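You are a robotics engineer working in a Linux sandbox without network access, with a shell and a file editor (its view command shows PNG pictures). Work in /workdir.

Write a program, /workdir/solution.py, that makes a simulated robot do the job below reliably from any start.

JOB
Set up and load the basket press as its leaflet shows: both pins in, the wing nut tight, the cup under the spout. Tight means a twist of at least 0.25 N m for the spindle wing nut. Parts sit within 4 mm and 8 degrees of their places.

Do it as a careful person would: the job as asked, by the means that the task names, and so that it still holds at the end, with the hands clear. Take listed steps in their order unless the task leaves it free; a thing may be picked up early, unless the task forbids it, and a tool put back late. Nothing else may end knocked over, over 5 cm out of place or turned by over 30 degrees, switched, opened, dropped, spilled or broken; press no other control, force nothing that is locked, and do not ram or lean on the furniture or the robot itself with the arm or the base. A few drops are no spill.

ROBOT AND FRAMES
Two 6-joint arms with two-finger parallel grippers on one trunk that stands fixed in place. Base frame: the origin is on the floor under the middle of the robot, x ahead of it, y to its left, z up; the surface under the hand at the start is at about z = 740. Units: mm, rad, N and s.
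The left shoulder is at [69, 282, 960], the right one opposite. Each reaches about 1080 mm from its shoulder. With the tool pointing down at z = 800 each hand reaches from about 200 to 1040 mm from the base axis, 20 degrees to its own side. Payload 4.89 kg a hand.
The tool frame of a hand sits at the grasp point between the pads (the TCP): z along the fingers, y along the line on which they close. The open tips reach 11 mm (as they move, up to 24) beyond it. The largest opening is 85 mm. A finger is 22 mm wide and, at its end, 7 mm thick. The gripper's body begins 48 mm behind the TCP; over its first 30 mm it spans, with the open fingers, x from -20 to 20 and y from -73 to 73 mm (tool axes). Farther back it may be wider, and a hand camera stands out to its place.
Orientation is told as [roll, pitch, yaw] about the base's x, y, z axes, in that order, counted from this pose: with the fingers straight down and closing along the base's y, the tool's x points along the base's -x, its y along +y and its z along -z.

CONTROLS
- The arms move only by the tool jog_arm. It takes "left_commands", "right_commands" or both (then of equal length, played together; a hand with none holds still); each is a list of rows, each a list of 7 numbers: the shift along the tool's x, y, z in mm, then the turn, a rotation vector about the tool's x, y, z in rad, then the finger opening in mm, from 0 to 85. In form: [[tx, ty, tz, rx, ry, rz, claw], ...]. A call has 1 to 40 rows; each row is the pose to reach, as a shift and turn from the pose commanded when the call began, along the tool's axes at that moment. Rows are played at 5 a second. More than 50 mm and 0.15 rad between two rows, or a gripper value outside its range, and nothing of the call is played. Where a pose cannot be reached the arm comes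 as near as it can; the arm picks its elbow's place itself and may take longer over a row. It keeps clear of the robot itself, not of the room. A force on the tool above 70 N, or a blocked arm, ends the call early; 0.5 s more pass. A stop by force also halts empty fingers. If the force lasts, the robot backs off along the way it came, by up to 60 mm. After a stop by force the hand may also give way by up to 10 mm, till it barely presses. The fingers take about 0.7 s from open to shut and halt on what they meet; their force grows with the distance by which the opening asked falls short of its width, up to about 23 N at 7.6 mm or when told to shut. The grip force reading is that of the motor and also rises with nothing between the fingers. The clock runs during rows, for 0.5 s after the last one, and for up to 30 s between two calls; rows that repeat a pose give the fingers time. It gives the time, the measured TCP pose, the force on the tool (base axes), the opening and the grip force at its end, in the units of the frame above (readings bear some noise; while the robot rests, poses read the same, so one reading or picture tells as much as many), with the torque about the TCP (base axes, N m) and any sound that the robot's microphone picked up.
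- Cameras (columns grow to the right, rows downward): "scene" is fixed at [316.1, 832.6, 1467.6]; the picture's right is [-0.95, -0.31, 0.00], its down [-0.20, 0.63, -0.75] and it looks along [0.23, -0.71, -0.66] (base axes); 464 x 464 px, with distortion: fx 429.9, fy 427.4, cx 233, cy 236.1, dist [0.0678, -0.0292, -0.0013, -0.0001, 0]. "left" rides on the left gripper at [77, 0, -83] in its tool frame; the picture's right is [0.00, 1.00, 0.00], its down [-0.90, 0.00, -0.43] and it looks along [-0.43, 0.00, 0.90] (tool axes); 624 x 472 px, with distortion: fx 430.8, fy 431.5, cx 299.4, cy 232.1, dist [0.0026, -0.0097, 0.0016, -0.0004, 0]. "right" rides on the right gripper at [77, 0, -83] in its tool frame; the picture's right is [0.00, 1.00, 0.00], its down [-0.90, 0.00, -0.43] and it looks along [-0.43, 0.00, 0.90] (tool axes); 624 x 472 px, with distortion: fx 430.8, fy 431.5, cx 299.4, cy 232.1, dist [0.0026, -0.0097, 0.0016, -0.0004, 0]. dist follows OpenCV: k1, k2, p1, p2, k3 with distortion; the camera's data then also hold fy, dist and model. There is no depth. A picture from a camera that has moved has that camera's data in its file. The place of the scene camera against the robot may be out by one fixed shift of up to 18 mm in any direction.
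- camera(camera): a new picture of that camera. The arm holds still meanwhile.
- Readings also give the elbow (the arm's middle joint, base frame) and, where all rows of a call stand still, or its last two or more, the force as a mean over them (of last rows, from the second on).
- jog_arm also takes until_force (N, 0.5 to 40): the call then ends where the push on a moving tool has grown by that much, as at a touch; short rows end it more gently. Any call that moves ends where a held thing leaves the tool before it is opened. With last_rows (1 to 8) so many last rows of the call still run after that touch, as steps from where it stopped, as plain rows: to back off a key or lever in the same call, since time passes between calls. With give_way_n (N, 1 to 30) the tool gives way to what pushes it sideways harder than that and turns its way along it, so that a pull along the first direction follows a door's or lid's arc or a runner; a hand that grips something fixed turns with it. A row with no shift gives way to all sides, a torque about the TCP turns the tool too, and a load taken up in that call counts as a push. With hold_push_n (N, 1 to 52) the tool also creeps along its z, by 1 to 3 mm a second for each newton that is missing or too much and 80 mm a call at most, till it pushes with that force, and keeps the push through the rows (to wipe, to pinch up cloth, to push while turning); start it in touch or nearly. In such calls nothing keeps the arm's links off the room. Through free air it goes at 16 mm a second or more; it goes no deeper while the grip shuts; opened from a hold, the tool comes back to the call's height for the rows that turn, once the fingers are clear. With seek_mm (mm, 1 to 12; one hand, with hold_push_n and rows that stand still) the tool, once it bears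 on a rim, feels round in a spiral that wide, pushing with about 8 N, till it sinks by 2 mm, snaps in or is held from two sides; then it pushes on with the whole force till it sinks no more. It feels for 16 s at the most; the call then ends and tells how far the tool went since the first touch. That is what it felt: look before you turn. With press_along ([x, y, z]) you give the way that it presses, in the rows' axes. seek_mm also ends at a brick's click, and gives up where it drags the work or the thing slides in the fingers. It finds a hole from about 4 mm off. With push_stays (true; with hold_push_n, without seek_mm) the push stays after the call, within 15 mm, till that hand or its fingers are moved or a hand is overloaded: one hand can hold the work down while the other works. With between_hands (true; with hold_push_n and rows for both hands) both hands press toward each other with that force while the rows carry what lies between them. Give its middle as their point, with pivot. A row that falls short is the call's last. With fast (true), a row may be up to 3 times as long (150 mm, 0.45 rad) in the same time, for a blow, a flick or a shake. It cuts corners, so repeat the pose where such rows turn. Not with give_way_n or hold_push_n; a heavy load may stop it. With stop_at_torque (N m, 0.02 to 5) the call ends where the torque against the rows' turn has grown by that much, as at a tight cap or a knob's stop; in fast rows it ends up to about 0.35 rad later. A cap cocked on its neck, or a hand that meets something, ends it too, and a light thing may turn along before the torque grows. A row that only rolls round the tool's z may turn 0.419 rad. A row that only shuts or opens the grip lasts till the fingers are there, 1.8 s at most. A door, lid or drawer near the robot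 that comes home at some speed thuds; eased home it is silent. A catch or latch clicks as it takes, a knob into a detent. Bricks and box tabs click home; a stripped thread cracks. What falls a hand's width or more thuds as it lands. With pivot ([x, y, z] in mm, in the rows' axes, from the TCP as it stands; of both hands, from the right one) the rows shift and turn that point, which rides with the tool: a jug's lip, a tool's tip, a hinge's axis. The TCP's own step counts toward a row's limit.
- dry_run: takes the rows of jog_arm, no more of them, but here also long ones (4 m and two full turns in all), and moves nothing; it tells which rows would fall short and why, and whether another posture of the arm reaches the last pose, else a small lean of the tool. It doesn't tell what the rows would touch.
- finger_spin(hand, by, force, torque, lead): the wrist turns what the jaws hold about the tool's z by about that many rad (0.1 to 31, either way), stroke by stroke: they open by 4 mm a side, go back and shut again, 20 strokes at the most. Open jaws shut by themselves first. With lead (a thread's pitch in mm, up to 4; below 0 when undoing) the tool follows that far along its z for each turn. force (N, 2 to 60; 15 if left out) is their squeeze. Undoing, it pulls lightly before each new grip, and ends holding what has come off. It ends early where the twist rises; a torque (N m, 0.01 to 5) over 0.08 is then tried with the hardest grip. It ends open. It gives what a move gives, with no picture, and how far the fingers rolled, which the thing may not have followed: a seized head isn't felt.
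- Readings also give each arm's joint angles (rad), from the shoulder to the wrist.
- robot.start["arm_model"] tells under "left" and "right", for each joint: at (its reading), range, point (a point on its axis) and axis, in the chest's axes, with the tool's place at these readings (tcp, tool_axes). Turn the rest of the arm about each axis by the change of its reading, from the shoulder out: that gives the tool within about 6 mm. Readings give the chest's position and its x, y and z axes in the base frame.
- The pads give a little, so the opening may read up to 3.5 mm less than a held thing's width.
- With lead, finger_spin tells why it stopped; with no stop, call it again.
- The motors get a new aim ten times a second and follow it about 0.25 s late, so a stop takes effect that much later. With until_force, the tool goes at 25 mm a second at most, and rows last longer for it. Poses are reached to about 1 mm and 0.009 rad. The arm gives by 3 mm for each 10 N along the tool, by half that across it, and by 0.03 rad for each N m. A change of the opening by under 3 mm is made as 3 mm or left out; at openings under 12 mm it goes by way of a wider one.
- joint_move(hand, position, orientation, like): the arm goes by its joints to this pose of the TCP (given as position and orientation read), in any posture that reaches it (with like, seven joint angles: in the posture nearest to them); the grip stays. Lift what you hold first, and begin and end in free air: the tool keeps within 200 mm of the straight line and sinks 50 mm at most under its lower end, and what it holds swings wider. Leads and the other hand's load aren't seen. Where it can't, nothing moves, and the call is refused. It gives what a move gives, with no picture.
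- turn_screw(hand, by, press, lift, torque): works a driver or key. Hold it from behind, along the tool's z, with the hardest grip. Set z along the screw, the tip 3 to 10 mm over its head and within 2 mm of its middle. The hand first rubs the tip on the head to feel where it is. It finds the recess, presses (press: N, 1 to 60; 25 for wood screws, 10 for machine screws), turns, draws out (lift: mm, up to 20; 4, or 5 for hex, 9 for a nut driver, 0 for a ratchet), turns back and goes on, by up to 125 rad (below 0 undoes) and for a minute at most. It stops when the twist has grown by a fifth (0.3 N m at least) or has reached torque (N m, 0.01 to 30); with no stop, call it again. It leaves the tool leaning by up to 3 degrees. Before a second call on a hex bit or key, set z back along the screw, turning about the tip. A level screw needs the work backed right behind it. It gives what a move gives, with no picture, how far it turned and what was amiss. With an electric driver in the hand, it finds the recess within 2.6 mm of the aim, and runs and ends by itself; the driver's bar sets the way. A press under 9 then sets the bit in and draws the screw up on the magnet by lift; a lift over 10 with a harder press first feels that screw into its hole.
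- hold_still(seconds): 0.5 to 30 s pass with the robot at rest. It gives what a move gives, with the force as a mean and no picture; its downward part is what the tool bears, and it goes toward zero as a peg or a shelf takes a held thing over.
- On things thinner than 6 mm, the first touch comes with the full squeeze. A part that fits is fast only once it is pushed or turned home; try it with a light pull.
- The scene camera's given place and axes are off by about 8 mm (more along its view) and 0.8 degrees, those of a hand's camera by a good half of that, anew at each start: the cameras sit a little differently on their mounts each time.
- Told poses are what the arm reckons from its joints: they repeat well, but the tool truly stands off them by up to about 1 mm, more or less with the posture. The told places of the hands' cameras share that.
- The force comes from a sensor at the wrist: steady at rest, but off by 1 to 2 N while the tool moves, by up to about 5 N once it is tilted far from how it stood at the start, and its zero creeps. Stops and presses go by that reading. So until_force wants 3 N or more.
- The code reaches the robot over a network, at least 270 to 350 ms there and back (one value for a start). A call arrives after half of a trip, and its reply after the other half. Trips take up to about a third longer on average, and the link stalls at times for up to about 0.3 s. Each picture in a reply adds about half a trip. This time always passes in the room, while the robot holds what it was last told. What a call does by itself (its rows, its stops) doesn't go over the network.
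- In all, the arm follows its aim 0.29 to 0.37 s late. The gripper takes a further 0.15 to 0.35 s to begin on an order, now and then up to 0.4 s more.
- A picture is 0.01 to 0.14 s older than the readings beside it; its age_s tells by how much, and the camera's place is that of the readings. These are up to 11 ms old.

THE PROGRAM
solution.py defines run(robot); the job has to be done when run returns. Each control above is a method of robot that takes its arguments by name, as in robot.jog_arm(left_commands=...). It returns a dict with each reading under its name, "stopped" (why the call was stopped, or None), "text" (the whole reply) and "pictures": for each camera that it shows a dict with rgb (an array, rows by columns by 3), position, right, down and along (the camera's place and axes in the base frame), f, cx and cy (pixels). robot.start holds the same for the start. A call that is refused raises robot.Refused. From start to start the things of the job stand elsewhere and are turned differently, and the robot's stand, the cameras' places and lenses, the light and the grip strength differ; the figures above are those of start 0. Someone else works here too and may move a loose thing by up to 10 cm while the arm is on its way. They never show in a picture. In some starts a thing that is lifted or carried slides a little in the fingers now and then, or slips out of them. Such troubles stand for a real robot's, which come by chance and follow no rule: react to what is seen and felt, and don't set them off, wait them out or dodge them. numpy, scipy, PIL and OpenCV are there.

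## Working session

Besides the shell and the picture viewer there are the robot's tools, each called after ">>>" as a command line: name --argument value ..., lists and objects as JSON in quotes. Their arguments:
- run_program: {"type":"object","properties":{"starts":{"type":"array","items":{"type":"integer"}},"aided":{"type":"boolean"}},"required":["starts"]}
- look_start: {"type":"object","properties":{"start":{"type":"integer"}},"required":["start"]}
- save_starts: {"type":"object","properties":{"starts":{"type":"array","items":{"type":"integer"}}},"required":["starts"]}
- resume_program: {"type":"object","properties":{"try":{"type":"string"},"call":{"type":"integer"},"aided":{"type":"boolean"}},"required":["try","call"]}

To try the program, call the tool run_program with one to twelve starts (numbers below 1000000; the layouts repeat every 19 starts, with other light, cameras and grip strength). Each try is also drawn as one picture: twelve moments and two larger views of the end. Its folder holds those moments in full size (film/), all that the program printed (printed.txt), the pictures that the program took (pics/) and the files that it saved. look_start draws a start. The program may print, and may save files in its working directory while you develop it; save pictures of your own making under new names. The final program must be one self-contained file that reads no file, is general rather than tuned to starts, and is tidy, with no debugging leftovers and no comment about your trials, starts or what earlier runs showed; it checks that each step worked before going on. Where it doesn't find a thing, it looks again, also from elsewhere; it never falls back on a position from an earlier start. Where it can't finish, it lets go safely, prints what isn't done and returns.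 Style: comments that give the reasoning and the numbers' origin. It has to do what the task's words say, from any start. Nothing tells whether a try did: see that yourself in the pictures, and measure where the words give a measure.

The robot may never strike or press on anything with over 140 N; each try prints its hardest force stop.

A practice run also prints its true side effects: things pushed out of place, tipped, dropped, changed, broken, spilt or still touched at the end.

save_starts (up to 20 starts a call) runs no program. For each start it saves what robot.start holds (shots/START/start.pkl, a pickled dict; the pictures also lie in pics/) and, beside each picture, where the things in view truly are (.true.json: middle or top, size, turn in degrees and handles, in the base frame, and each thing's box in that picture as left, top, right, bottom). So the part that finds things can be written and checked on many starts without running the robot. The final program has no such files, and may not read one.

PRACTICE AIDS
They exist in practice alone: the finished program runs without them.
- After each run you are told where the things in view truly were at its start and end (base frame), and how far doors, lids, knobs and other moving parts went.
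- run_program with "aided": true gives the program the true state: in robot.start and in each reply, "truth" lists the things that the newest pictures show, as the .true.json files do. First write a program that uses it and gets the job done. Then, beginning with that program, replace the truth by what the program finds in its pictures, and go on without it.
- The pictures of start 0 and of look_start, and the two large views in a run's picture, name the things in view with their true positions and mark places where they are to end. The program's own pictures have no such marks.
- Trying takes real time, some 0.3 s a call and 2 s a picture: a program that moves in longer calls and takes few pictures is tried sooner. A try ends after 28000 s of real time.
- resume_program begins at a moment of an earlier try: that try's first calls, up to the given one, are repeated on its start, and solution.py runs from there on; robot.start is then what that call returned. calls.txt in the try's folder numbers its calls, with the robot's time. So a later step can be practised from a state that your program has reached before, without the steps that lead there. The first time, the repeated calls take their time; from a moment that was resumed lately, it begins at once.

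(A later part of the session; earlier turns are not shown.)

```bash
cd /workdir; cat src/f_body.py src/g_arm.py
```

```text
# --------------------------------------------------------------------------------------
# The robot's body: gripper outline (measured from pictures of one hand) and arm geometry.
# --------------------------------------------------------------------------------------
WIDE = 85.0
FINGER = Shape(Solid(box(-11.5, 11.5, 0, 7.5), -38, 0.5, edges=""),
               Solid(box(-11.5, 11.5, 7, 14), -38, -5, edges=""),
               Solid(box(-16, 16, -2, 34), -58, -34, edges=""))


def tip_reach(opening):
    """How far the fingertips stand past the TCP: they swing on a 57 mm link, from 11 to 24.7."""
    return np.sqrt(57.15 ** 2 - (opening / 2 - 5.2) ** 2) - 32.4


def finger_poses(opening):
    return [flat(yaw=turn) @ pose((0, opening / 2, tip_reach(opening))) for turn in (0, np.pi)]


def beads(a, b, radius, spacing=None):
    """Balls (x, y, z, radius) that fill the rod from a to b."""
    a, b = np.array(a, float), np.array(b, float)
    count = int(np.linalg.norm(b - a) / (spacing or 0.7 * radius)) + 2
    return np.c_[np.linspace(a, b, count), np.full(count, float(radius))]


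@functools.lru_cache(maxsize=None)
def gripper_balls(opening):
    """The gripper as balls in the tool's frame; the radii hold a margin, none at the pads."""
    y, tip = opening / 2, tip_reach(opening)
    knuckle = (66 - 0.08 * (WIDE - opening), -88 + 0.27 * (WIDE - opening))
    side = [beads((x, y + dy, tip), (x, y + dy, tip - 37), 0, 5)
            for x in (-11, -5.5, 0, 5.5, 11) for dy in (0, 7)]
    side += [beads((x, y + 13, tip - 7), (x, y + 13, tip - 37), 0.5, 6) for x in (-8, 0, 8)]
    for x in (-1, 1):
        side += [beads((7 * x, y + 7, tip - 44), (7 * x, y + 25, tip - 48), 8.5),
                 beads((7 * x, y + 25, tip - 48), (7 * x, *knuckle), 8.5),
                 beads((8 * x, y + 7, tip - 44), (13 * x, 13, -77), 8.5)]
    side += [beads((0, 6, -66), (0, 26, -84), 19)]
    side = np.vstack(side)
    return np.vstack([side, side * (1, -1, 1, 1), beads((0, 0, -125), (0, 0, -200), 44),
                      beads((-36, 0, -100), (-36, 0, -110), 26), beads((45, 0, -118), (82, 0, -100), 22)])


class Kinematics:
    """A six-joint arm with an offset wrist, in the posture it starts in (elbow up)."""

    def __init__(self, model, chest, outward):
        points = apply(chest, model["point"])
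        self.base, self.outward = points[0], outward
        self.limits = np.array(model["range"], float)[[0, 1, 3, 4, 5, 6]]
        self.shoulder_in = np.linalg.norm(points[1] - points[0])
        self.wrist_in = np.linalg.norm(points[5] - points[4])
        self.forearm = np.linalg.norm(points[4] - points[3])
        across = unit(points[0] - points[1])
        self.elbow_in = (points[0] - points[3]) @ across
        self.upper_arm = np.linalg.norm(np.cross(points[3] - points[1], across))
        axis = chest[:3, :3] @ np.array(model["axis"][5], float)
        tcp = apply(chest, model["tcp"])
        self.wrist_link = abs((points[6] - points[5]) @ axis)
        self.tool_length = np.linalg.norm(np.cross(tcp - points[5], axis))

    def _frame(self, heading):
        return np.array([np.cos(heading), np.sin(heading), 0]), np.array([-np.sin(heading), np.cos(heading), 0])

    def solve(self, T, slack=0.05):
        """Joint angles for a tool pose, or None if it lies out of reach or near a joint's end."""
        axis = T[:3, 2]
        wrist = T[:3, 3] - self.tool_length * axis - self.base
        offset, distance = self.elbow_in + self.wrist_in, np.hypot(wrist[0], wrist[1])
        if distance < 1.5 * offset:
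            return None
        heading = np.arctan2(wrist[1], wrist[0]) + self.outward * np.arcsin(offset / distance)
        ahead, left = self._frame(heading)
        swing = np.arccos(np.clip(-self.outward * axis @ left, -1, 1))
        # Pointing inward the wrist is singular; folded outward, the hand meets the forearm at 2.6.
        if not 0.4 + slack < swing < 2.45 - slack:
            return None
        link = unit(np.cross(axis, left))
        forward, rise = (wrist - self.wrist_link * link) @ ahead, (wrist - self.wrist_link * link)[2]
        bend = (forward ** 2 + rise ** 2 - self.upper_arm ** 2 - self.forearm ** 2) / (2 * self.upper_arm * self.forearm)
        if not -1 < bend < np.cos(0.2 + slack):  # an arm almost straight follows badly
            return None
        elbow = np.arccos(bend)
        shoulder = np.arctan2(forward, rise) - np.arctan2(self.forearm * np.sin(elbow),
                                                          self.upper_arm + self.forearm * bend)
        pitch = np.arctan2(-link[2], link @ ahead)
        roll = np.arctan2(np.cross(-link, T[:3, 0]) @ axis, -link @ T[:3, 0])
        joints = np.array([-self.outward * heading, shoulder, elbow, shoulder + elbow - pitch, swing,
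                           -self.outward * roll])
        inside = (joints > self.limits[:, 0] + slack) & (joints < self.limits[:, 1] - slack)
        return joints if inside.all() else None

    def chain(self, joints):
        """Elbow, the three wrist points, the sideways direction and the tool's pose."""
        ahead, left = self._frame(-self.outward * joints[0])
        inward = -self.outward * left
        shoulder, fore, pitch = joints[1], joints[1] + joints[2], joints[1] + joints[2] - joints[3]
        elbow = self.base + self.elbow_in * inward + self.upper_arm * (np.sin(shoulder) * ahead + np.cos(shoulder) * UP)
        first = elbow + self.forearm * (np.sin(fore) * ahead + np.cos(fore) * UP)
        second = first + self.wrist_in * inward
        link = np.cos(pitch) * ahead - np.sin(pitch) * UP
        third = second + self.wrist_link * link
        axis = np.sin(joints[4]) * np.cross(left, link) + np.cos(joints[4]) * inward
        T = np.eye(4)
        T[:3] = np.c_[-link, np.cross(link, axis), axis, third + self.tool_length * axis]
        return elbow, first, second, third, inward, T @ flat(yaw=-self.outward * joints[5])

    def tool(self, joints):
        return self.chain(joints)[-1]

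    def screws(self, joints):
        """How each joint shifts and turns the hand, per rad: one column a joint, in the base frame."""
        back = inv(self.tool(joints))
        return np.transpose([twist_of(self.tool(joints + step) @ back) for step in 1e-4 * np.eye(6)]) / 1e-4

    def balls(self, joints):
        """The wrist and the links before it as balls, a few mm thicker than they are."""
        elbow, first, second, third, inward, T = self.chain(joints)
        link, axis, fore = unit(third - second), T[:3, 2], unit(first - elbow)
        upper, shoulder = elbow + (self.shoulder_in - self.elbow_in) * inward, self.base + self.shoulder_in * inward
        wrist = [beads(first, second, 50), beads(second - 20 * link, third, 50),
                 beads(third - 20 * axis, third + 40 * axis, 48)]
        links = [beads(elbow, first, 54, spacing=15), np.array([(*first - 20 * inward, 49), (*first + 30 * fore, 45)]),
                 beads(elbow, upper + 10 * inward, 72, spacing=25), beads(upper, shoulder, 66, spacing=30),
                 beads(shoulder, self.base, 75), beads(self.base, self.base - 160 * UP, 80)]
        return np.vstack(wrist), np.vstack(links)


# --------------------------------------------------------------------------------------
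# Moving: what stands in the way, and arms that go round it.
# --------------------------------------------------------------------------------------
FAR = 40.0  # clearances are only worked out up to this
TRAVEL_MARGIN = 15.0


class Trouble(Exception):
    """A step did not work out; the caller may try it another way."""


class Stuck(Exception):
    """The job cannot go on."""


class Surprise(Trouble):
    """The hand felt something else than it should have, near a point."""

    def __init__(self, point, message):
        super().__init__(message)
        self.point = point


class Lost(Surprise):
    """A thing is no longer where it was thought to be."""

    def __init__(self, thing, message):
        super().__init__(thing.middle, message)
        self.thing = thing


class Thing:
    """Something on the table, with the pose at which it was last seen or left."""

    def __init__(self, shape, T, kind=None, margin=0.0):
        self.shape, self.pose, self.kind, self.margin = shape, T, kind, margin
        self.place = None  # the place in the press that it fills

    @property
    def middle(self):
        return apply(self.pose, self.shape.middle)

    def balls(self):
        points = self.shape.points[::len(self.shape.points) // 200 + 1]
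        return np.c_[points, np.zeros(len(points))]


def moved(T, balls):
    return np.c_[apply(T, balls[:, :3]), balls[:, 3]]


def ball_gap(a, b):
    return (cdist(a[:, :3], b[:, :3]) - a[:, 3:] - b[:, 3]).min()


class World:
    def __init__(self, table):
        self.table = table
        self.unseen = 290.0  # till the table is surveyed, anything may stand a leaflet high on it
        self.things, self.press = [], None
        self.floor_plan = None  # places on the table, and the room that clutter leaves round each
        self.failed = []  # the grasps that did not work

    def bare_room(self, points):
        """How far points are from the table's edge and from all on it that is not of the kit."""
        places, room = self.floor_plan
        cells = (points[:, :2] - places[0, 0, :2]) / (places[1, 1, :2] - places[0, 0, :2])
        return ndimage.map_coordinates(room, cells.T, order=0)

    def headroom(self, balls):
        """The least height of the balls over the table, and over what may lie on it unseen."""
        over = balls[:, 0] > 200  # the shoulders stay behind this, and no part lies there
        return min((balls[over, 2] - balls[over, 3]).min(initial=np.inf) - self.table - self.unseen, FAR)

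    def clearance(self, balls, ignore=()):
        """The least distance of the balls from the things on the table."""
        points, radii = balls[:, :3], balls[:, 3]
        least = FAR
        for thing in self.things:
            if thing not in ignore:
                near = np.linalg.norm(points - thing.middle, axis=1) - radii < thing.shape.radius + FAR
                if near.any():
                    distance = thing.shape.distance(apply(inv(thing.pose), points[near]))
                    least = min(least, (distance - radii[near]).min() - thing.margin)
        return least

    def bulk(self, ignore=()):
        return [(thing.shape, thing.pose) for thing in self.things if thing not in ignore]


class Arm:
    def __init__(self, robot, side, world):
        self.robot, self.side, self.world = robot, side, world
        self.outward = 1 if side == "left" else -1
        chest = pose(robot.start["chest position"])
        chest[:3, :3] = np.array(robot.start["chest axes"]).T
        self.kinematics = Kinematics(robot.start["arm_model"][side], chest, self.outward)
        self.lens, self.other = Lens(), None
        self.held, self.hold, self.grasp = None, None, None  # hold: its pose in the tool's frame
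        self.note(robot.start)
        self.told_aim, self.asked_opening = self.told, WIDE  # what was last commanded
        self.mount = inv(self.told) @ View(robot.start["pictures"][side], self.lens, self.screws).told

    # ---- readings and pictures
    def note(self, reply):
        def reading(name):
            return np.array(reply[f"{self.side}_{name}"], float)

        self.told = pose(reading("position"), Rotation.from_euler("xyz", reading("orientation")).as_rotvec()) @ TOOL_DOWN
        self.joints = reading("joint angles")[[0, 1, 3, 4, 5, 6]]
        self.screws = self.kinematics.screws(self.joints)
        self.force, self.torque = reading("force"), reading("wrist_torque")
        self.opening, self.squeeze = float(reading("opening")), float(reading("grasp_force"))
        self.stopped = reply["stopped"]
        if self.held:
            self.held.pose = self.tool @ self.hold

    @property
    def tool(self):
        return self.lens.correction(self.screws) @ self.told

    @property
    def aim(self):
        return self.lens.correction(self.screws) @ self.told_aim

    def fingers(self):
        return [(FINGER, self.tool @ T) for T in finger_poses(min(self.opening, WIDE))]

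    def look(self):
        picture = self.robot.camera(camera=self.side)["pictures"][self.side]
        return View(picture, self.lens, self.screws, self.fingers() + self.other.fingers())

    def aimed(self, target, distance, heading=0.0, slant=0.0):
        """The tool pose from which the camera sees the target, slanting by that much toward heading."""
        camera = flat(*target, heading) @ pose(turn=(0, -slant, 0)) @ TOOL_DOWN @ flat(z=-distance, yaw=np.pi / 2)
        return camera @ inv(self.mount @ self.lens.offset)

    def downward(self):
        """The way down, along the tool's axes."""
        return [float(-part) for part in self.aim[2, :3]]

    # ---- plain moves
    def send(self, poses, opening=None, **options):
        """Play tool poses as rows; returns why it stopped early, if it did."""
        if opening is not None:
            self.asked_opening = float(np.clip(opening, 0, WIDE))
        poses = list(poses)
        while poses:
            rows = []
            while poses and len(rows) < 40:
                step = inv(self.aim) @ poses[0]
                if rows and np.linalg.norm(turn_of(step)) > 3.1416:  # a rotation vector wraps at pi
                    break
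                rows.append([*map(float, step[:3, 3]), *map(float, turn_of(step)), self.asked_opening])
                last = self.told_aim @ pose(rows[-1][:3], rows[-1][3:6])
                poses.pop(0)
            reply = self.robot.jog_arm(**{f"{self.side}_commands": rows}, **options)
            self.note(reply)
            self.other.note(reply)
            self.told_aim = self.told if self.stopped or "hold_push_n" in options else last
            if self.held and self.opening < self.grasp.width / 2:
                thing, self.held = self.held, None
                raise Lost(thing, f"the {thing.kind.name} slipped out of the fingers")
            if self.stopped:
                break
        return self.stopped

    def line(self, goal, step=25.0, opening=None, **options):
        return self.send(steps(self.aim, goal, step), opening, **options)

    def rise(self, *heights):
        """Go straight up through these heights, one row each."""
        self.send([shifted(self.aim, height * UP) for height in heights])

    def grip(self, opening):
        self.send([self.aim] * 2, opening)

    # ---- planned moves
    def body(self, joints):
        """The arm and its hand as balls, for the other arm to keep off."""
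        hand = moved(self.kinematics.tool(joints), gripper_balls(round(self.opening)))
        return np.vstack([*self.kinematics.balls(joints), hand[::2]])

    def clearance(self, path, gripper):
        """The least clearance along a list of joint angles: from things and arms, and from the table."""
        other, balls, least = self.other.body(self.other.joints), [], FAR
        for joints in path:
            wrist, links = self.kinematics.balls(joints)
            hand = moved(self.kinematics.tool(joints), gripper)
            balls.append(np.vstack([hand, wrist, links]))
            least = min(least, ball_gap(hand[hand[:, 3] > 8], links), ball_gap(balls[-1], other))
        balls = np.vstack(balls)
        return np.array([min(least, self.world.clearance(balls, [self.held])), self.world.headroom(balls)])

    def room(self, T, opening, ignore=()):
        """The clearance at one tool pose, as if the other arm were away; the tips may near the table."""
        world, joints = self.world, self.kinematics.solve(T, slack=0.12)
        hand = moved(T, gripper_balls(round(opening)))
        if joints is None or hand[:, 2].min() < world.table + 0.4:
            return -np.inf
        wrist, links = self.kinematics.balls(joints)
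        bulky = hand[hand[:, 3] > 8]
        return min(ball_gap(bulky, links) - 10, world.headroom(np.vstack([bulky, wrist, links])),
                   world.clearance(np.vstack([hand, wrist, links]), ignore))

    def sweep(self, start, end, step, turn):
        """Joint angles from start to end, so close that the tool moves by step and turn at most."""
        tools = [self.kinematics.tool(joints) for joints in np.linspace(start, end, 7)]
        count = 6 * max(max(d / step, a / turn) for d, a in map(gap, tools, tools[1:]))
        return np.linspace(start, end, int(count) + 2)

    def route(self, goal, opening):
        """A short chain of joint angles to the goal that keeps clear of everything."""
        solve = self.kinematics.solve
        gripper = gripper_balls(round(self.opening))
        if self.held:
            gripper = np.vstack([gripper, moved(self.hold, self.held.balls())])
        elif abs(opening - self.opening) > 5:
            gripper = np.vstack([gripper, gripper_balls(round(opening))])
        ends = [self.joints, solve(goal, slack=0.0)]
        if ends[1] is None:
            raise Trouble("a pose lies out of reach")
        # A leg that begins or ends in a tight place may stay as tight.
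        margins = [np.minimum(TRAVEL_MARGIN, self.clearance([end], gripper) - 1) for end in ends]
        if margins[1].min() < -5:
            raise Trouble("a pose is not clear")
        nodes, blocked, free = list(ends), set(), set()
        rng = np.random.default_rng(1)
        for scatter in (0, 0.15, 0.3, 0.5):
            # Waypoints: raised, and where the reach gives out drawn in toward the shoulder.
            for share, rise in itertools.product((0, 0.5, 1), (50, 110, 180, 260, 340)):
                T = self.kinematics.tool(ends[0] + share * (ends[1] - ends[0]) + rng.normal(size=6) * scatter)
                back = unit((self.kinematics.base - T[:3, 3]) * (1, 1, 0))
                options = (solve(shifted(T, rise * UP + pull * back)) for pull in (0, 60, 130, 220))
                joints = next((option for option in options if option is not None), None)
                if joints is not None and self.clearance([joints], gripper).min() > TRAVEL_MARGIN:
                    nodes.append(joints)
            places = np.array([self.kinematics.tool(joints)[:3, 3] for joints in nodes])
            costs = cdist(places, places) + 60 * cdist(nodes, nodes) + 30
            if margins[0][1] < 0:  # a hand that is down among unseen things leaves upward
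                blocked |= {(0, k) for k in np.flatnonzero(unit(places - places[0])[:, 2] < 0.6)}
            while chain := cheapest_chain(costs, blocked):
                for leg in zip(chain, chain[1:]):
                    if leg not in free:
                        margin = np.min([(TRAVEL_MARGIN,) * 2] + [margins[k] for k in leg if k < 2], axis=0)
                        path = self.sweep(nodes[leg[0]], nodes[leg[1]], 15, 0.12)
                        if (self.clearance(path, gripper) < margin).any():
                            blocked.add(leg)
                            break
                        free.add(leg)
                else:
                    return [nodes[k] for k in chain]
        raise Trouble("no clear way")

    def travel(self, goal, opening=None):
        # Rows count from the commanded pose, which is not told after a stop. In free air the
        # reading stands for it.
        self.told_aim = self.told
        opening = self.asked_opening if opening is None else opening
        chain = self.route(goal, opening)
        step = 30 if self.held else 45  # a row may be 50 mm and 0.15 rad
        path = np.vstack([self.sweep(a, b, step, 0.13)[1:] for a, b in zip(chain, chain[1:])])
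        poses = [self.aim] + [self.kinematics.tool(joints) for joints in path]
        # Ease in and out.
        poses = [between(poses[0], poses[1], 0.35)] + poses[1:-1] + [between(poses[-2], goal, 0.7), goal, goal]
        self.send(poses, opening)
        if self.stopped or gap(self.tool, goal)[0] > 12:
            raise Trouble(f"the {self.side} arm did not get there ({self.stopped})")
        self.told_aim = self.told


def cheapest_chain(costs, blocked):
    """Dijkstra from node 0 to node 1, leaving out the blocked legs."""
    queue, done = [(0.0, (0,))], set()
    while queue:
        cost, chain = heapq.heappop(queue)
        here = chain[-1]
        if here == 1:
            return chain
        if here not in done:
            done.add(here)
            for there in range(len(costs)):
                if there not in done and (here, there) not in blocked:
                    heapq.heappush(queue, (cost + costs[here, there], chain + (there,)))
    return None
```

```bash
cd /workdir; cat src/h_plan.py
```

```text
# --------------------------------------------------------------------------------------
# Planning: where each part goes, the ways to hold it, and the choice among them.
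# --------------------------------------------------------------------------------------
HOVER = 85.0  # from this far behind a grasp, the part lies in the middle of the hand's picture
LEANS = np.radians([0, 12, -12, 24, -24, 36, -36, 48, -48])


class Grasp:
    """A way to hold a part: the tool's pose in the part's frame, and the width between the pads."""

    def __init__(self, tool, width, play, cost):
        self.tool, self.width, self.cost = tool, width, cost
        self.opening = min(WIDE, width + 2 * play)  # on the way to the part
        self.release = min(self.opening, width + 7)


def pinches(spot, axis, width, bite, cost=0.0, leans=LEANS, play=6.0, down=-UP):
    """Grasps from above that close on a spot along an axis, leaning about that axis.

    The pads' lowest corner ends bite mm under the spot; a leaning pad meets the spot near that
    corner. Spot, axis and the way down are given in the part's frame.
    """
    frame = pose(spot)
    across = unit(np.cross(axis, down))
    frame[:3, :3] = np.c_[across, axis, np.cross(across, axis)]
    grasps = []
    for lean in leans:
        aside = 9.6 * np.sin(lean)
        depth = (bite - (11 - abs(aside)) * abs(np.sin(lean))) / np.cos(lean)
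        tool = frame @ pose(turn=(0, lean, 0)) @ pose((aside, 0, depth - tip_reach(width)))
        grasps += [Grasp(tool @ flat(yaw=flip), width, play, cost + 1.5 * lean ** 2) for flip in (0, np.pi)]
    return grasps


ROUND = [level(k * np.pi / 12) for k in range(12)]
STAVE_GAPS = {k: level(k * np.pi / 10) for k in range(-4, 5)}

# The grasps with which upright parts go into the press.
# A half is held by its wall, at a gap between two staves, so that each pad lies on both.
HALF_GRASPS = [grasp for k in range(-3, 4) for bite, cost in ((12, 0), (6, 0.5))
               for grasp in pinches(56.3 * STAVE_GAPS[k] + (HALF_HEIGHT - 9) * UP, STAVE_GAPS[k],
                                    7.5, bite, cost + 0.06 * k * k, LEANS[:7], play=7)]
GRASPS = {
    BLACK_HALF: HALF_GRASPS,
    SILVER_HALF: HALF_GRASPS,
    # Bags and boards are held across, beside the notch, where the inner finger clears the spindle.
    MASH_BAG: [grasp for y in (-26, -22, 22, 26)
               for grasp in pinches((24.5, y, BAG_HEIGHT - 12), X, 46, 9, 0.1 * (abs(y) - 22), play=8)],
    HALF_MOON: [grasp for y in (-26, -22, 22, 26) for grasp in pinches((25, y, 8), X, 48, 6, 0.1 * (abs(y) - 22))],
    PRESS_BLOCK: pinches((0, 0, 15), X, 73.4, 7) + [
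        grasp for x in (-24, 0, 24) for grasp in pinches((x, 0, 16), Y, 21.4, 8, 0.3 + abs(x) / 50)],
    THRUST_PLATE: [grasp for axis in ROUND for grasp in pinches((0, 0, 16), axis, 32, 5.5)],
    WING_NUT: pinches((0, 0, 13), Y, 28.4, 8) + pinches((0, 0, 14), X, 59.2, 7, 0.5),
    # Held near the pads' edge, the cup goes under the spout with 7 mm more room for the hand.
    MUST_CUP: [grasp for axis in ROUND for grasp in pinches((0, 0, 30), axis, 47, 8)] + [
        grasp for axis in ROUND for side in (-7, 7)
        for grasp in pinches(30 * UP + side * np.cross(UP, axis), axis, 47, 10, 1.5, leans=(0.08 * np.sign(side),))],
    # A pin lies flat and has to stand: the hand's leans before and after add up to a right angle.
    BASKET_PIN: pinches((0, 0, 10), Y, 14, 5.5, down=X,
                        leans=np.radians([0, 10, -10, 20, -20, 27, -27, 34, -34, 45, -45, 54, -54])),
}

# All the lines on which a part can be pinched at all, as (spot, axis, width): for one that is
# hemmed in or has fallen over.
HALF_LINES = ([(56.3 * axis + z * UP, axis, 7.5) for axis in STAVE_GAPS.values() for z in (7, 36, 65)]
              + [(56.3 * axis + 36 * UP, UP, 71.6) for axis in STAVE_GAPS.values()])
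LINES = {
    BLACK_HALF: HALF_LINES,
    SILVER_HALF: HALF_LINES,
    MASH_BAG: [((24.5, y, z), X, 48) for y in (-22, 0, 22) for z in (13, 26, 39)]
    + [((x, y, 26), UP, BAG_HEIGHT) for x, y in ((16, 0), (34, 0), (22, -25), (22, 25))],
    HALF_MOON: [((25, y, 7), level(turn), 50) for y in (-12, 0, 12) for turn in (-0.3, 0, 0.3)]
    + [((x, y, 7), UP, BOARD_HEIGHT) for x, y in ((17, 0), (40, 0), (12, -30), (12, 30))],
    PRESS_BLOCK: [((0, 0, 13), X, 73.4)] + [((x, 0, 13), axis, width) for x in (-28, 0, 28)
                                            for axis, width in ((Y, 21.4), (UP, BLOCK_HEIGHT))],
    THRUST_PLATE: [((0, 0, z), axis, width) for axis in ROUND for z, width in ((16, 32), (4.5, 67.8))]
    + [(side * 28 * axis + 4 * UP, UP, 8.2) for axis in ROUND[::2] for side in (-1, 1)],
    WING_NUT: [((0, 0, 11), axis, 28.4) for axis in ROUND[4:9]] + [((0, 0, 14), X, 59.2), ((0, 0, 11), UP, 22)]
    + [((x, 0, 14), Y, 7.6) for x in (-27, 27)],
    MUST_CUP: [((0, 0, z), axis, width) for axis in ROUND for z, width in ((12, 44), (30, 47))] + [((0, 0, 21), UP, 41.5)],
    BASKET_PIN: [((0, 0, z), level(np.pi / 2 + turn), width) for turn in (-0.2, 0, 0.2)
                 for z, width in ((22, 14), (10, 14), (-2, 14), (-14, 5.8), (-26, 5.8))]
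    + [((0, y, -7), UP, PIN_SHAFT + PIN_HEAD) for y in (-6, 0, 6)],
}


def spare_grasps(thing, table):
    """Grasps on all of a thing's lines that are level enough as it lies now."""
    down, grasps = -thing.pose[2, :3], []
    for (spot, axis, width), play in itertools.product(LINES[thing.kind], (5.5, 3.2)):
        slope = abs(down @ axis)
        # The lower finger's outer edge stays 1.3 mm over the table.
        room = apply(thing.pose, spot)[2] - table - 1.3 - (width / 2 + play + 7) * slope
        for bite in {min(room, 9.0), min(room, 4.0)}:
            if slope < 0.6 and bite > 1.5:
                grasps += pinches(spot, axis, width, bite, 0.1 * (15 - bite - play) + slope, play=play, down=down)
    return grasps


class Place:
    """Where a part belongs, in the press's frame.

    mouth: the height from which on the part has to be well lined up.
    above: the height from which it comes straight down.
    drop: the fingers do not fit into the basket beside this part, so they let go at its rim.
    entry: the part comes down that far to the side of its place and then moves in.
    thread: the part is let go that far above its place, and then screwed down.
    """

    def __init__(self, name, kind, T, mouth, above=SPINDLE_TOP + 18, drop=False, entry=(0, 0, 0), thread=0.0):
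        self.name, self.kind, self.pose, self.mouth, self.above = name, kind, T, mouth, above
        self.drop, self.entry, self.thread = drop, np.array(entry, float), thread
        self.free_turn = kind is BASKET_PIN or kind is WING_NUT or not kind.repeats
        count = 24 if self.free_turn else kind.repeats
        self.variants = [T @ flat(z=thread, yaw=2 * np.pi * k / count) for k in range(count)]
        self.thing, self.done = None, False

    def error(self, T):
        """How far the middle of a part at T is from its place (mm), and how far it is turned (rad)."""
        D, middle = inv(self.pose) @ T, self.kind.shape.middle
        turn = 0.0 if self.free_turn else wrap(yaw_of(D), 2 * np.pi / self.kind.repeats)
        return np.linalg.norm(apply(D, middle) - middle), np.hypot(turn, tilt_of(D))


BOARD_LEVEL = FLOOR + BAG_HEIGHT
BLOCK_LEVEL = BOARD_LEVEL + BOARD_HEIGHT
PLATE_LEVEL = BLOCK_LEVEL + BLOCK_HEIGHT
NUT_LEVEL = PLATE_LEVEL + PLATE_HEIGHT
FIRST_TURN = 1.5  # the nut is turned this far onto the thread before it is let go


def leaflet():
    """The leaflet's steps in their order. The back of the press is its side away from the spout."""
    sides = (("back", 0), ("front", np.pi))
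    return [
        Place("black-hooped half", BLACK_HALF, flat(z=FLOOR), FLOOR + 3),
        # The halves meet with hardly a gap, and the tray leaves 8 mm round them.
        Place("silver-hooped half", SILVER_HALF, flat(z=FLOOR, yaw=np.pi), FLOOR + 3, entry=(-4, 0, 0)),
        *(Place(f"{name} pin", BASKET_PIN, flat(0, y, FLOOR + SILVER_LUG_TOP), FLOOR + SILVER_LUG_TOP)
          for name, y in (("first", -POST_Y), ("second", POST_Y))),
        *(Place(f"{name} mash bag", MASH_BAG, flat(z=FLOOR, yaw=yaw), RIM, drop=True) for name, yaw in sides),
        *(Place(f"{name} board", HALF_MOON, flat(z=BOARD_LEVEL, yaw=yaw), RIM, drop=True) for name, yaw in sides),
        *(Place(f"{name} block", PRESS_BLOCK, flat(0, y, BLOCK_LEVEL), RIM) for name, y in (("first", 20), ("second", -20))),
        Place("thrust plate", THRUST_PLATE, flat(z=PLATE_LEVEL), SPINDLE_TOP),
        Place("wing nut", WING_NUT, flat(z=NUT_LEVEL), SPINDLE_TOP, thread=SPINDLE_TOP - 4 - NUT_LEVEL),
        # The spout overhangs the cup's rim by 9 mm.
        Place("cup", MUST_CUP, flat(CUP_X, 0, CUP_LEVEL), CUP_LEVEL, above=82, entry=(-15, 0, 0))]


def tightness(room):
    """What a clearance costs: nothing from 8 mm on, and under 1 mm it will not do."""
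    return np.inf if room < 1 else max(0.0, 8 - room) ** 2 / 16


def strain(arm, T):
    """What a posture costs: a nearly straight elbow or a wrist near its end leaves no way to correct."""
    joints = arm.kinematics.solve(T, slack=0.12)
    if joints is None:
        return np.inf
    return 2 * max(0.0, 0.7 - joints[2]) + max(0.0, abs(joints[5]) - 2.4) + max(0.0, abs(joints[4] - np.pi / 2) - 0.7)


def slant_of(T):
    """How far the z axis of a tool or camera is from pointing straight down."""
    return np.pi - tilt_of(T)


def taking_cost(arm, thing, grasp):
    """The cost of taking a thing where it lies."""
    tool = thing.pose @ grasp.tool
    cost = strain(arm, tool) + 2 * max(0.0, slant_of(tool @ arm.mount) - 0.5) ** 2  # steep views measure best
    cost += 2 * arm.world.failed.count(grasp)
    for T, opening, ignore in ((tool, grasp.opening, ()), (tool, grasp.width, (thing,)),
                               (tool @ flat(z=-25), grasp.opening, ()), (tool @ flat(z=-55), grasp.opening, ()),
                               (tool @ flat(z=-HOVER), WIDE, ()), (shifted(tool, 40 * UP), grasp.width, (thing,)),
                               (shifted(tool, 100 * UP), grasp.width, (thing,))):
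        if cost < np.inf:
            cost += tightness(arm.room(T, opening, ignore) + 3 * (T is not tool))
    return cost


def release_pose(world, place, target, hold, width):
    """The pose at which a part is let go that lies at hold in the tool's frame."""
    if place is None or not place.drop:
        return target
    tips = apply(target @ inv(hold), gripper_balls(round(width))[:, :3])[:, 2].min()
    return shifted(target, max(0.0, world.press.pose[2, 3] + RIM + 1.5 - tips) * UP)


def giving_cost(arm, thing, grasp, target, place=None):
    """The cost of bringing a thing down to a pose, in the press or on the table."""
    world = arm.world
    tool = release_pose(world, place, target, inv(grasp.tool), grasp.width) @ grasp.tool
    ignore = [thing]
    if place and place.drop:
        ignore += [other for other in world.things if other.place and other.kind in HALVES]
    rise = max(60.0, world.table + place.above + 2 - target[2, 3]) if place else 100.0
    cost = strain(arm, tool) + 0.03 * (tool[2, 3] - (target @ grasp.tool)[2, 3])
    stations = [shifted(tool, height * UP) for height in (0, 25, rise)]
    if place and place.kind is BASKET_PIN:
        # From some 28 degrees off the pin's axis the camera sees the point past the head, and
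        # sees it shift against the hole whichever way.
        sight = unit((tool @ arm.mount)[:3, 3] - target[:3, 3])
        cost += 8 * (np.arccos(sight[2]) - 0.5) ** 2
    if place and place.entry.any():
        stations += [shifted(T, world.press.pose[:3, :3] @ place.entry) for T in stations]
    if place and place.thread:
        stations += [target @ flat(z=z, yaw=-turn) @ grasp.tool
                  for z, turn in ((0, FIRST_TURN / 2), (0, FIRST_TURN), (60, FIRST_TURN))]
    for T in stations:
        if cost < np.inf:
            cost += tightness(arm.room(T, grasp.release, ignore) + 3 * (T[2, 3] > tool[2, 3] + 1))
    return cost


def fingertips(spots):
    """Tool poses in which the shut fingertips bear on one of these spots from above, upright or leaning."""
    return [flat(*spot, heading) @ TOOL_DOWN @ pose(turn=(0, lean, 0)) @ pose((11 * np.sign(lean), 0, -tip_reach(0)))
            for spot in spots for heading in np.arange(24) * np.pi / 12 for lean in np.arange(-7, 8) * 0.13]


def touching_cost(arm, thing, T, shifts=()):
    """The cost of coming down on a thing with the shut fingertips, and of sliding it through some shifts."""
    cost = strain(arm, T)
    for shift in (0 * UP, 35 * UP, 70 * UP, *shifts):
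        if cost < np.inf:
            cost += tightness(arm.room(shifted(T, shift), 0, [thing]))
    return cost


def cheapest(options, best=(np.inf, None)):
    """The (cost, choice) that costs least, of (least cost, choice, function that gives the rest)."""
    for least, choice, rest in sorted(options, key=lambda option: option[0]):
        if least < best[0]:
            best = min(best, (least + rest(), choice), key=lambda pair: pair[0])
    return best


def usable(holds, cost_of):
    """The (cost, arm, grasp) that can be done, the cheapest first."""
    costs = [(grasp.cost + cost_of(arm, grasp), arm, grasp) for arm, grasp in holds]
    return sorted((entry for entry in costs if entry[0] < np.inf), key=lambda entry: entry[0])


def hands_apart(first, second):
    """Whether a second hand can come to a part that the first one holds, and the first one leave."""
    stations = [(0, first.opening, 0, second.opening), (0, first.width, 0, second.width),
                (0, first.width, 25, second.opening), (0, first.width, 50, WIDE), (0, first.width, HOVER, WIDE),
                (25, first.opening, 0, second.width), (50, first.opening, 0, second.width)]
    # The fingers' points lie 5 mm apart, so less than that may already be a touch.
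    return all(ball_gap(moved(first.tool @ flat(z=-back), gripper_balls(round(opening))),
                        moved(second.tool @ flat(z=-away), gripper_balls(round(other)))) > 6
               for back, opening, away, other in stations)


def meeting_pose(giver, thing, first, second):
    """A pose of the thing in the air at which both arms can hold it, or None."""
    taker = giver.other

    def rest(T):
        stations = [(giver, T @ first.tool @ flat(z=-back)) for back in (0, 60)]
        stations += [(taker, T @ second.tool @ flat(z=-back)) for back in (0, HOVER)]
        if min(arm.room(tool, WIDE, [thing]) for arm, tool in stations) < 20:
            return np.inf
        joints = [arm.kinematics.solve(tool) for arm, tool in stations]
        near = min(ball_gap(np.vstack(giver.kinematics.balls(joints[0])), taker.body(joints[2])),
                   ball_gap(np.vstack(taker.kinematics.balls(joints[2])), giver.body(joints[0])))
        return 0.0 if near > 25 else np.inf

    rng = np.random.default_rng(2)
    poses = [pose(rng.uniform((420, -200, 180), (700, 200, 400)) + giver.world.table * UP, turn)
             for turn in Rotation.random(1500, 3).as_rotvec()]
    return cheapest((strain(giver, T @ first.tool) + strain(taker, T @ second.tool) + slant_of(T @ second.tool) / 4,
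                     T, functools.partial(rest, T)) for T in poses)[1]


class Plans:
    """The ways to get a thing to a place or nearer to it. Each gives its (cost, details)."""

    def __init__(self, arms, thing, place, spots):
        self.arms, self.thing, self.place, self.spots = arms, thing, place, spots
        self.world = arms[0].world
        self.targets = [self.world.press.pose @ variant for variant in place.variants]
        self.holds = list(itertools.product(arms, GRASPS[thing.kind]))

    def takings(self):
        spare = itertools.product(self.arms, spare_grasps(self.thing, self.world.table))
        return usable([*self.holds, *spare], lambda arm, grasp: taking_cost(arm, self.thing, grasp))

    def givings(self):
        return usable(self.holds, lambda arm, grasp: min(giving_cost(arm, self.thing, grasp, T, self.place)
                                                         for T in self.targets))

    def onward_cost(self, T, options):
        """What the cheapest of some (cost, arm, grasp) would cost if the thing lay at T."""
        start, self.thing.pose = self.thing.pose, T
        cost = cheapest((cost, arm, functools.partial(taking_cost, arm, self.thing, grasp))
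                        for cost, arm, grasp in options)[0]
        self.thing.pose = start
        return cost

    def direct(self):
        """In one go: (arm, grasp, target, place)."""
        thing, place, best = self.thing, self.place, (np.inf, None)
        for arm, grasp in sorted(self.holds, key=lambda hold: hold[1].cost):
            if grasp.cost < best[0]:
                cost = grasp.cost + taking_cost(arm, thing, grasp)
                best = cheapest(((cost, (arm, grasp, T, place), functools.partial(giving_cost, arm, thing, grasp, T, place))
                                 for T in self.targets), best)
        return best

    def way_round(self):
        """Lay it down upright where a direct move can follow: (arm, grasp, spot)."""
        firsts = [entry for entry in self.takings if slant_of(self.thing.kind.rest @ entry[2].tool) < 1.0]
        best = (np.inf, None)
        for T in self.spots if firsts and self.givings else ():
            cost, details = cheapest((cost, (arm, grasp, T), functools.partial(giving_cost, arm, self.thing, grasp, T))
                                     for cost, arm, grasp in firsts)
            if cost + self.givings[0][0] < best[0]:
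                best = min(best, (cost + self.onward_cost(T, self.givings), details), key=lambda pair: pair[0])
            if best[0] < firsts[0][0] + self.givings[0][0] + 1.5:
                break
        return best[0] + 0.5, best[1]

    def hand_over(self):
        """Set a fallen part upright by passing it to the other hand: (arm, grasp, other's grasp, pose)."""
        kind = self.thing.kind
        seconds = sorted((grasp for grasp in GRASPS[kind] if slant_of(kind.rest @ grasp.tool) < 0.5),
                         key=lambda grasp: grasp.cost)
        for cost, arm, first in [] if kind.upright(self.thing.pose) else self.takings[:60]:
            for second in itertools.islice((grasp for grasp in seconds if hands_apart(first, grasp)), 2):
                T = meeting_pose(arm, self.thing, first, second)
                if T is not None:
                    return cost + 6, (arm, first, second, T)
        return np.inf, None

    def drag(self):
        """Slide a low part under the shut fingertips to where it can be grasped: (arm, touch, shift)."""
        thing, world = self.thing, self.world
        top = apply(thing.pose, thing.shape.corners)[:, 2].max()
        if top > world.table + 30:  # a taller one would tip over
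            return np.inf, None
        # The tips may press anywhere well within its outline.
        spots = thing.middle + [(0, 0, 0), *(30 * level(k * np.pi / 6) for k in range(12))]
        spots = spots[(thing.shape.distance(apply(inv(thing.pose), spots)) < -4) | (np.arange(13) == 0)]
        starts = [(touching_cost(arm, thing, T) + slant_of(T), arm, T)
                  for T in fingertips([(x, y, top) for x, y, _ in spots]) for arm in self.arms]
        starts = [(cost, arm, T) for cost, arm, T in starts if cost < np.inf and arm.room(T @ flat(z=-HOVER), WIDE) > 3]
        holds = [(grasp.cost, arm, grasp) for arm, grasp in self.holds]
        for distance, heading in itertools.product((40, 80, 120, 160, 200), np.arange(24) * np.pi / 12):
            way = np.linspace(0, distance, distance // 20 + 1)[1:, None] * level(heading)
            swept = np.vstack([moved(shifted(thing.pose, shift), thing.balls()) for shift in way])
            if starts and world.clearance(swept, [thing]) > 8 and world.bare_room(swept[:, :3]).min() > 0:
                cost = self.onward_cost(shifted(thing.pose, way[-1]), holds)
                if cost < 3:
                    cost, details = cheapest((least, (arm, inv(thing.pose) @ T, way[-1]),
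                                              functools.partial(touching_cost, arm, thing, T, way))
                                             for least, arm, T in starts)
                    if details:
                        return cost + 8, details
        return np.inf, None
```

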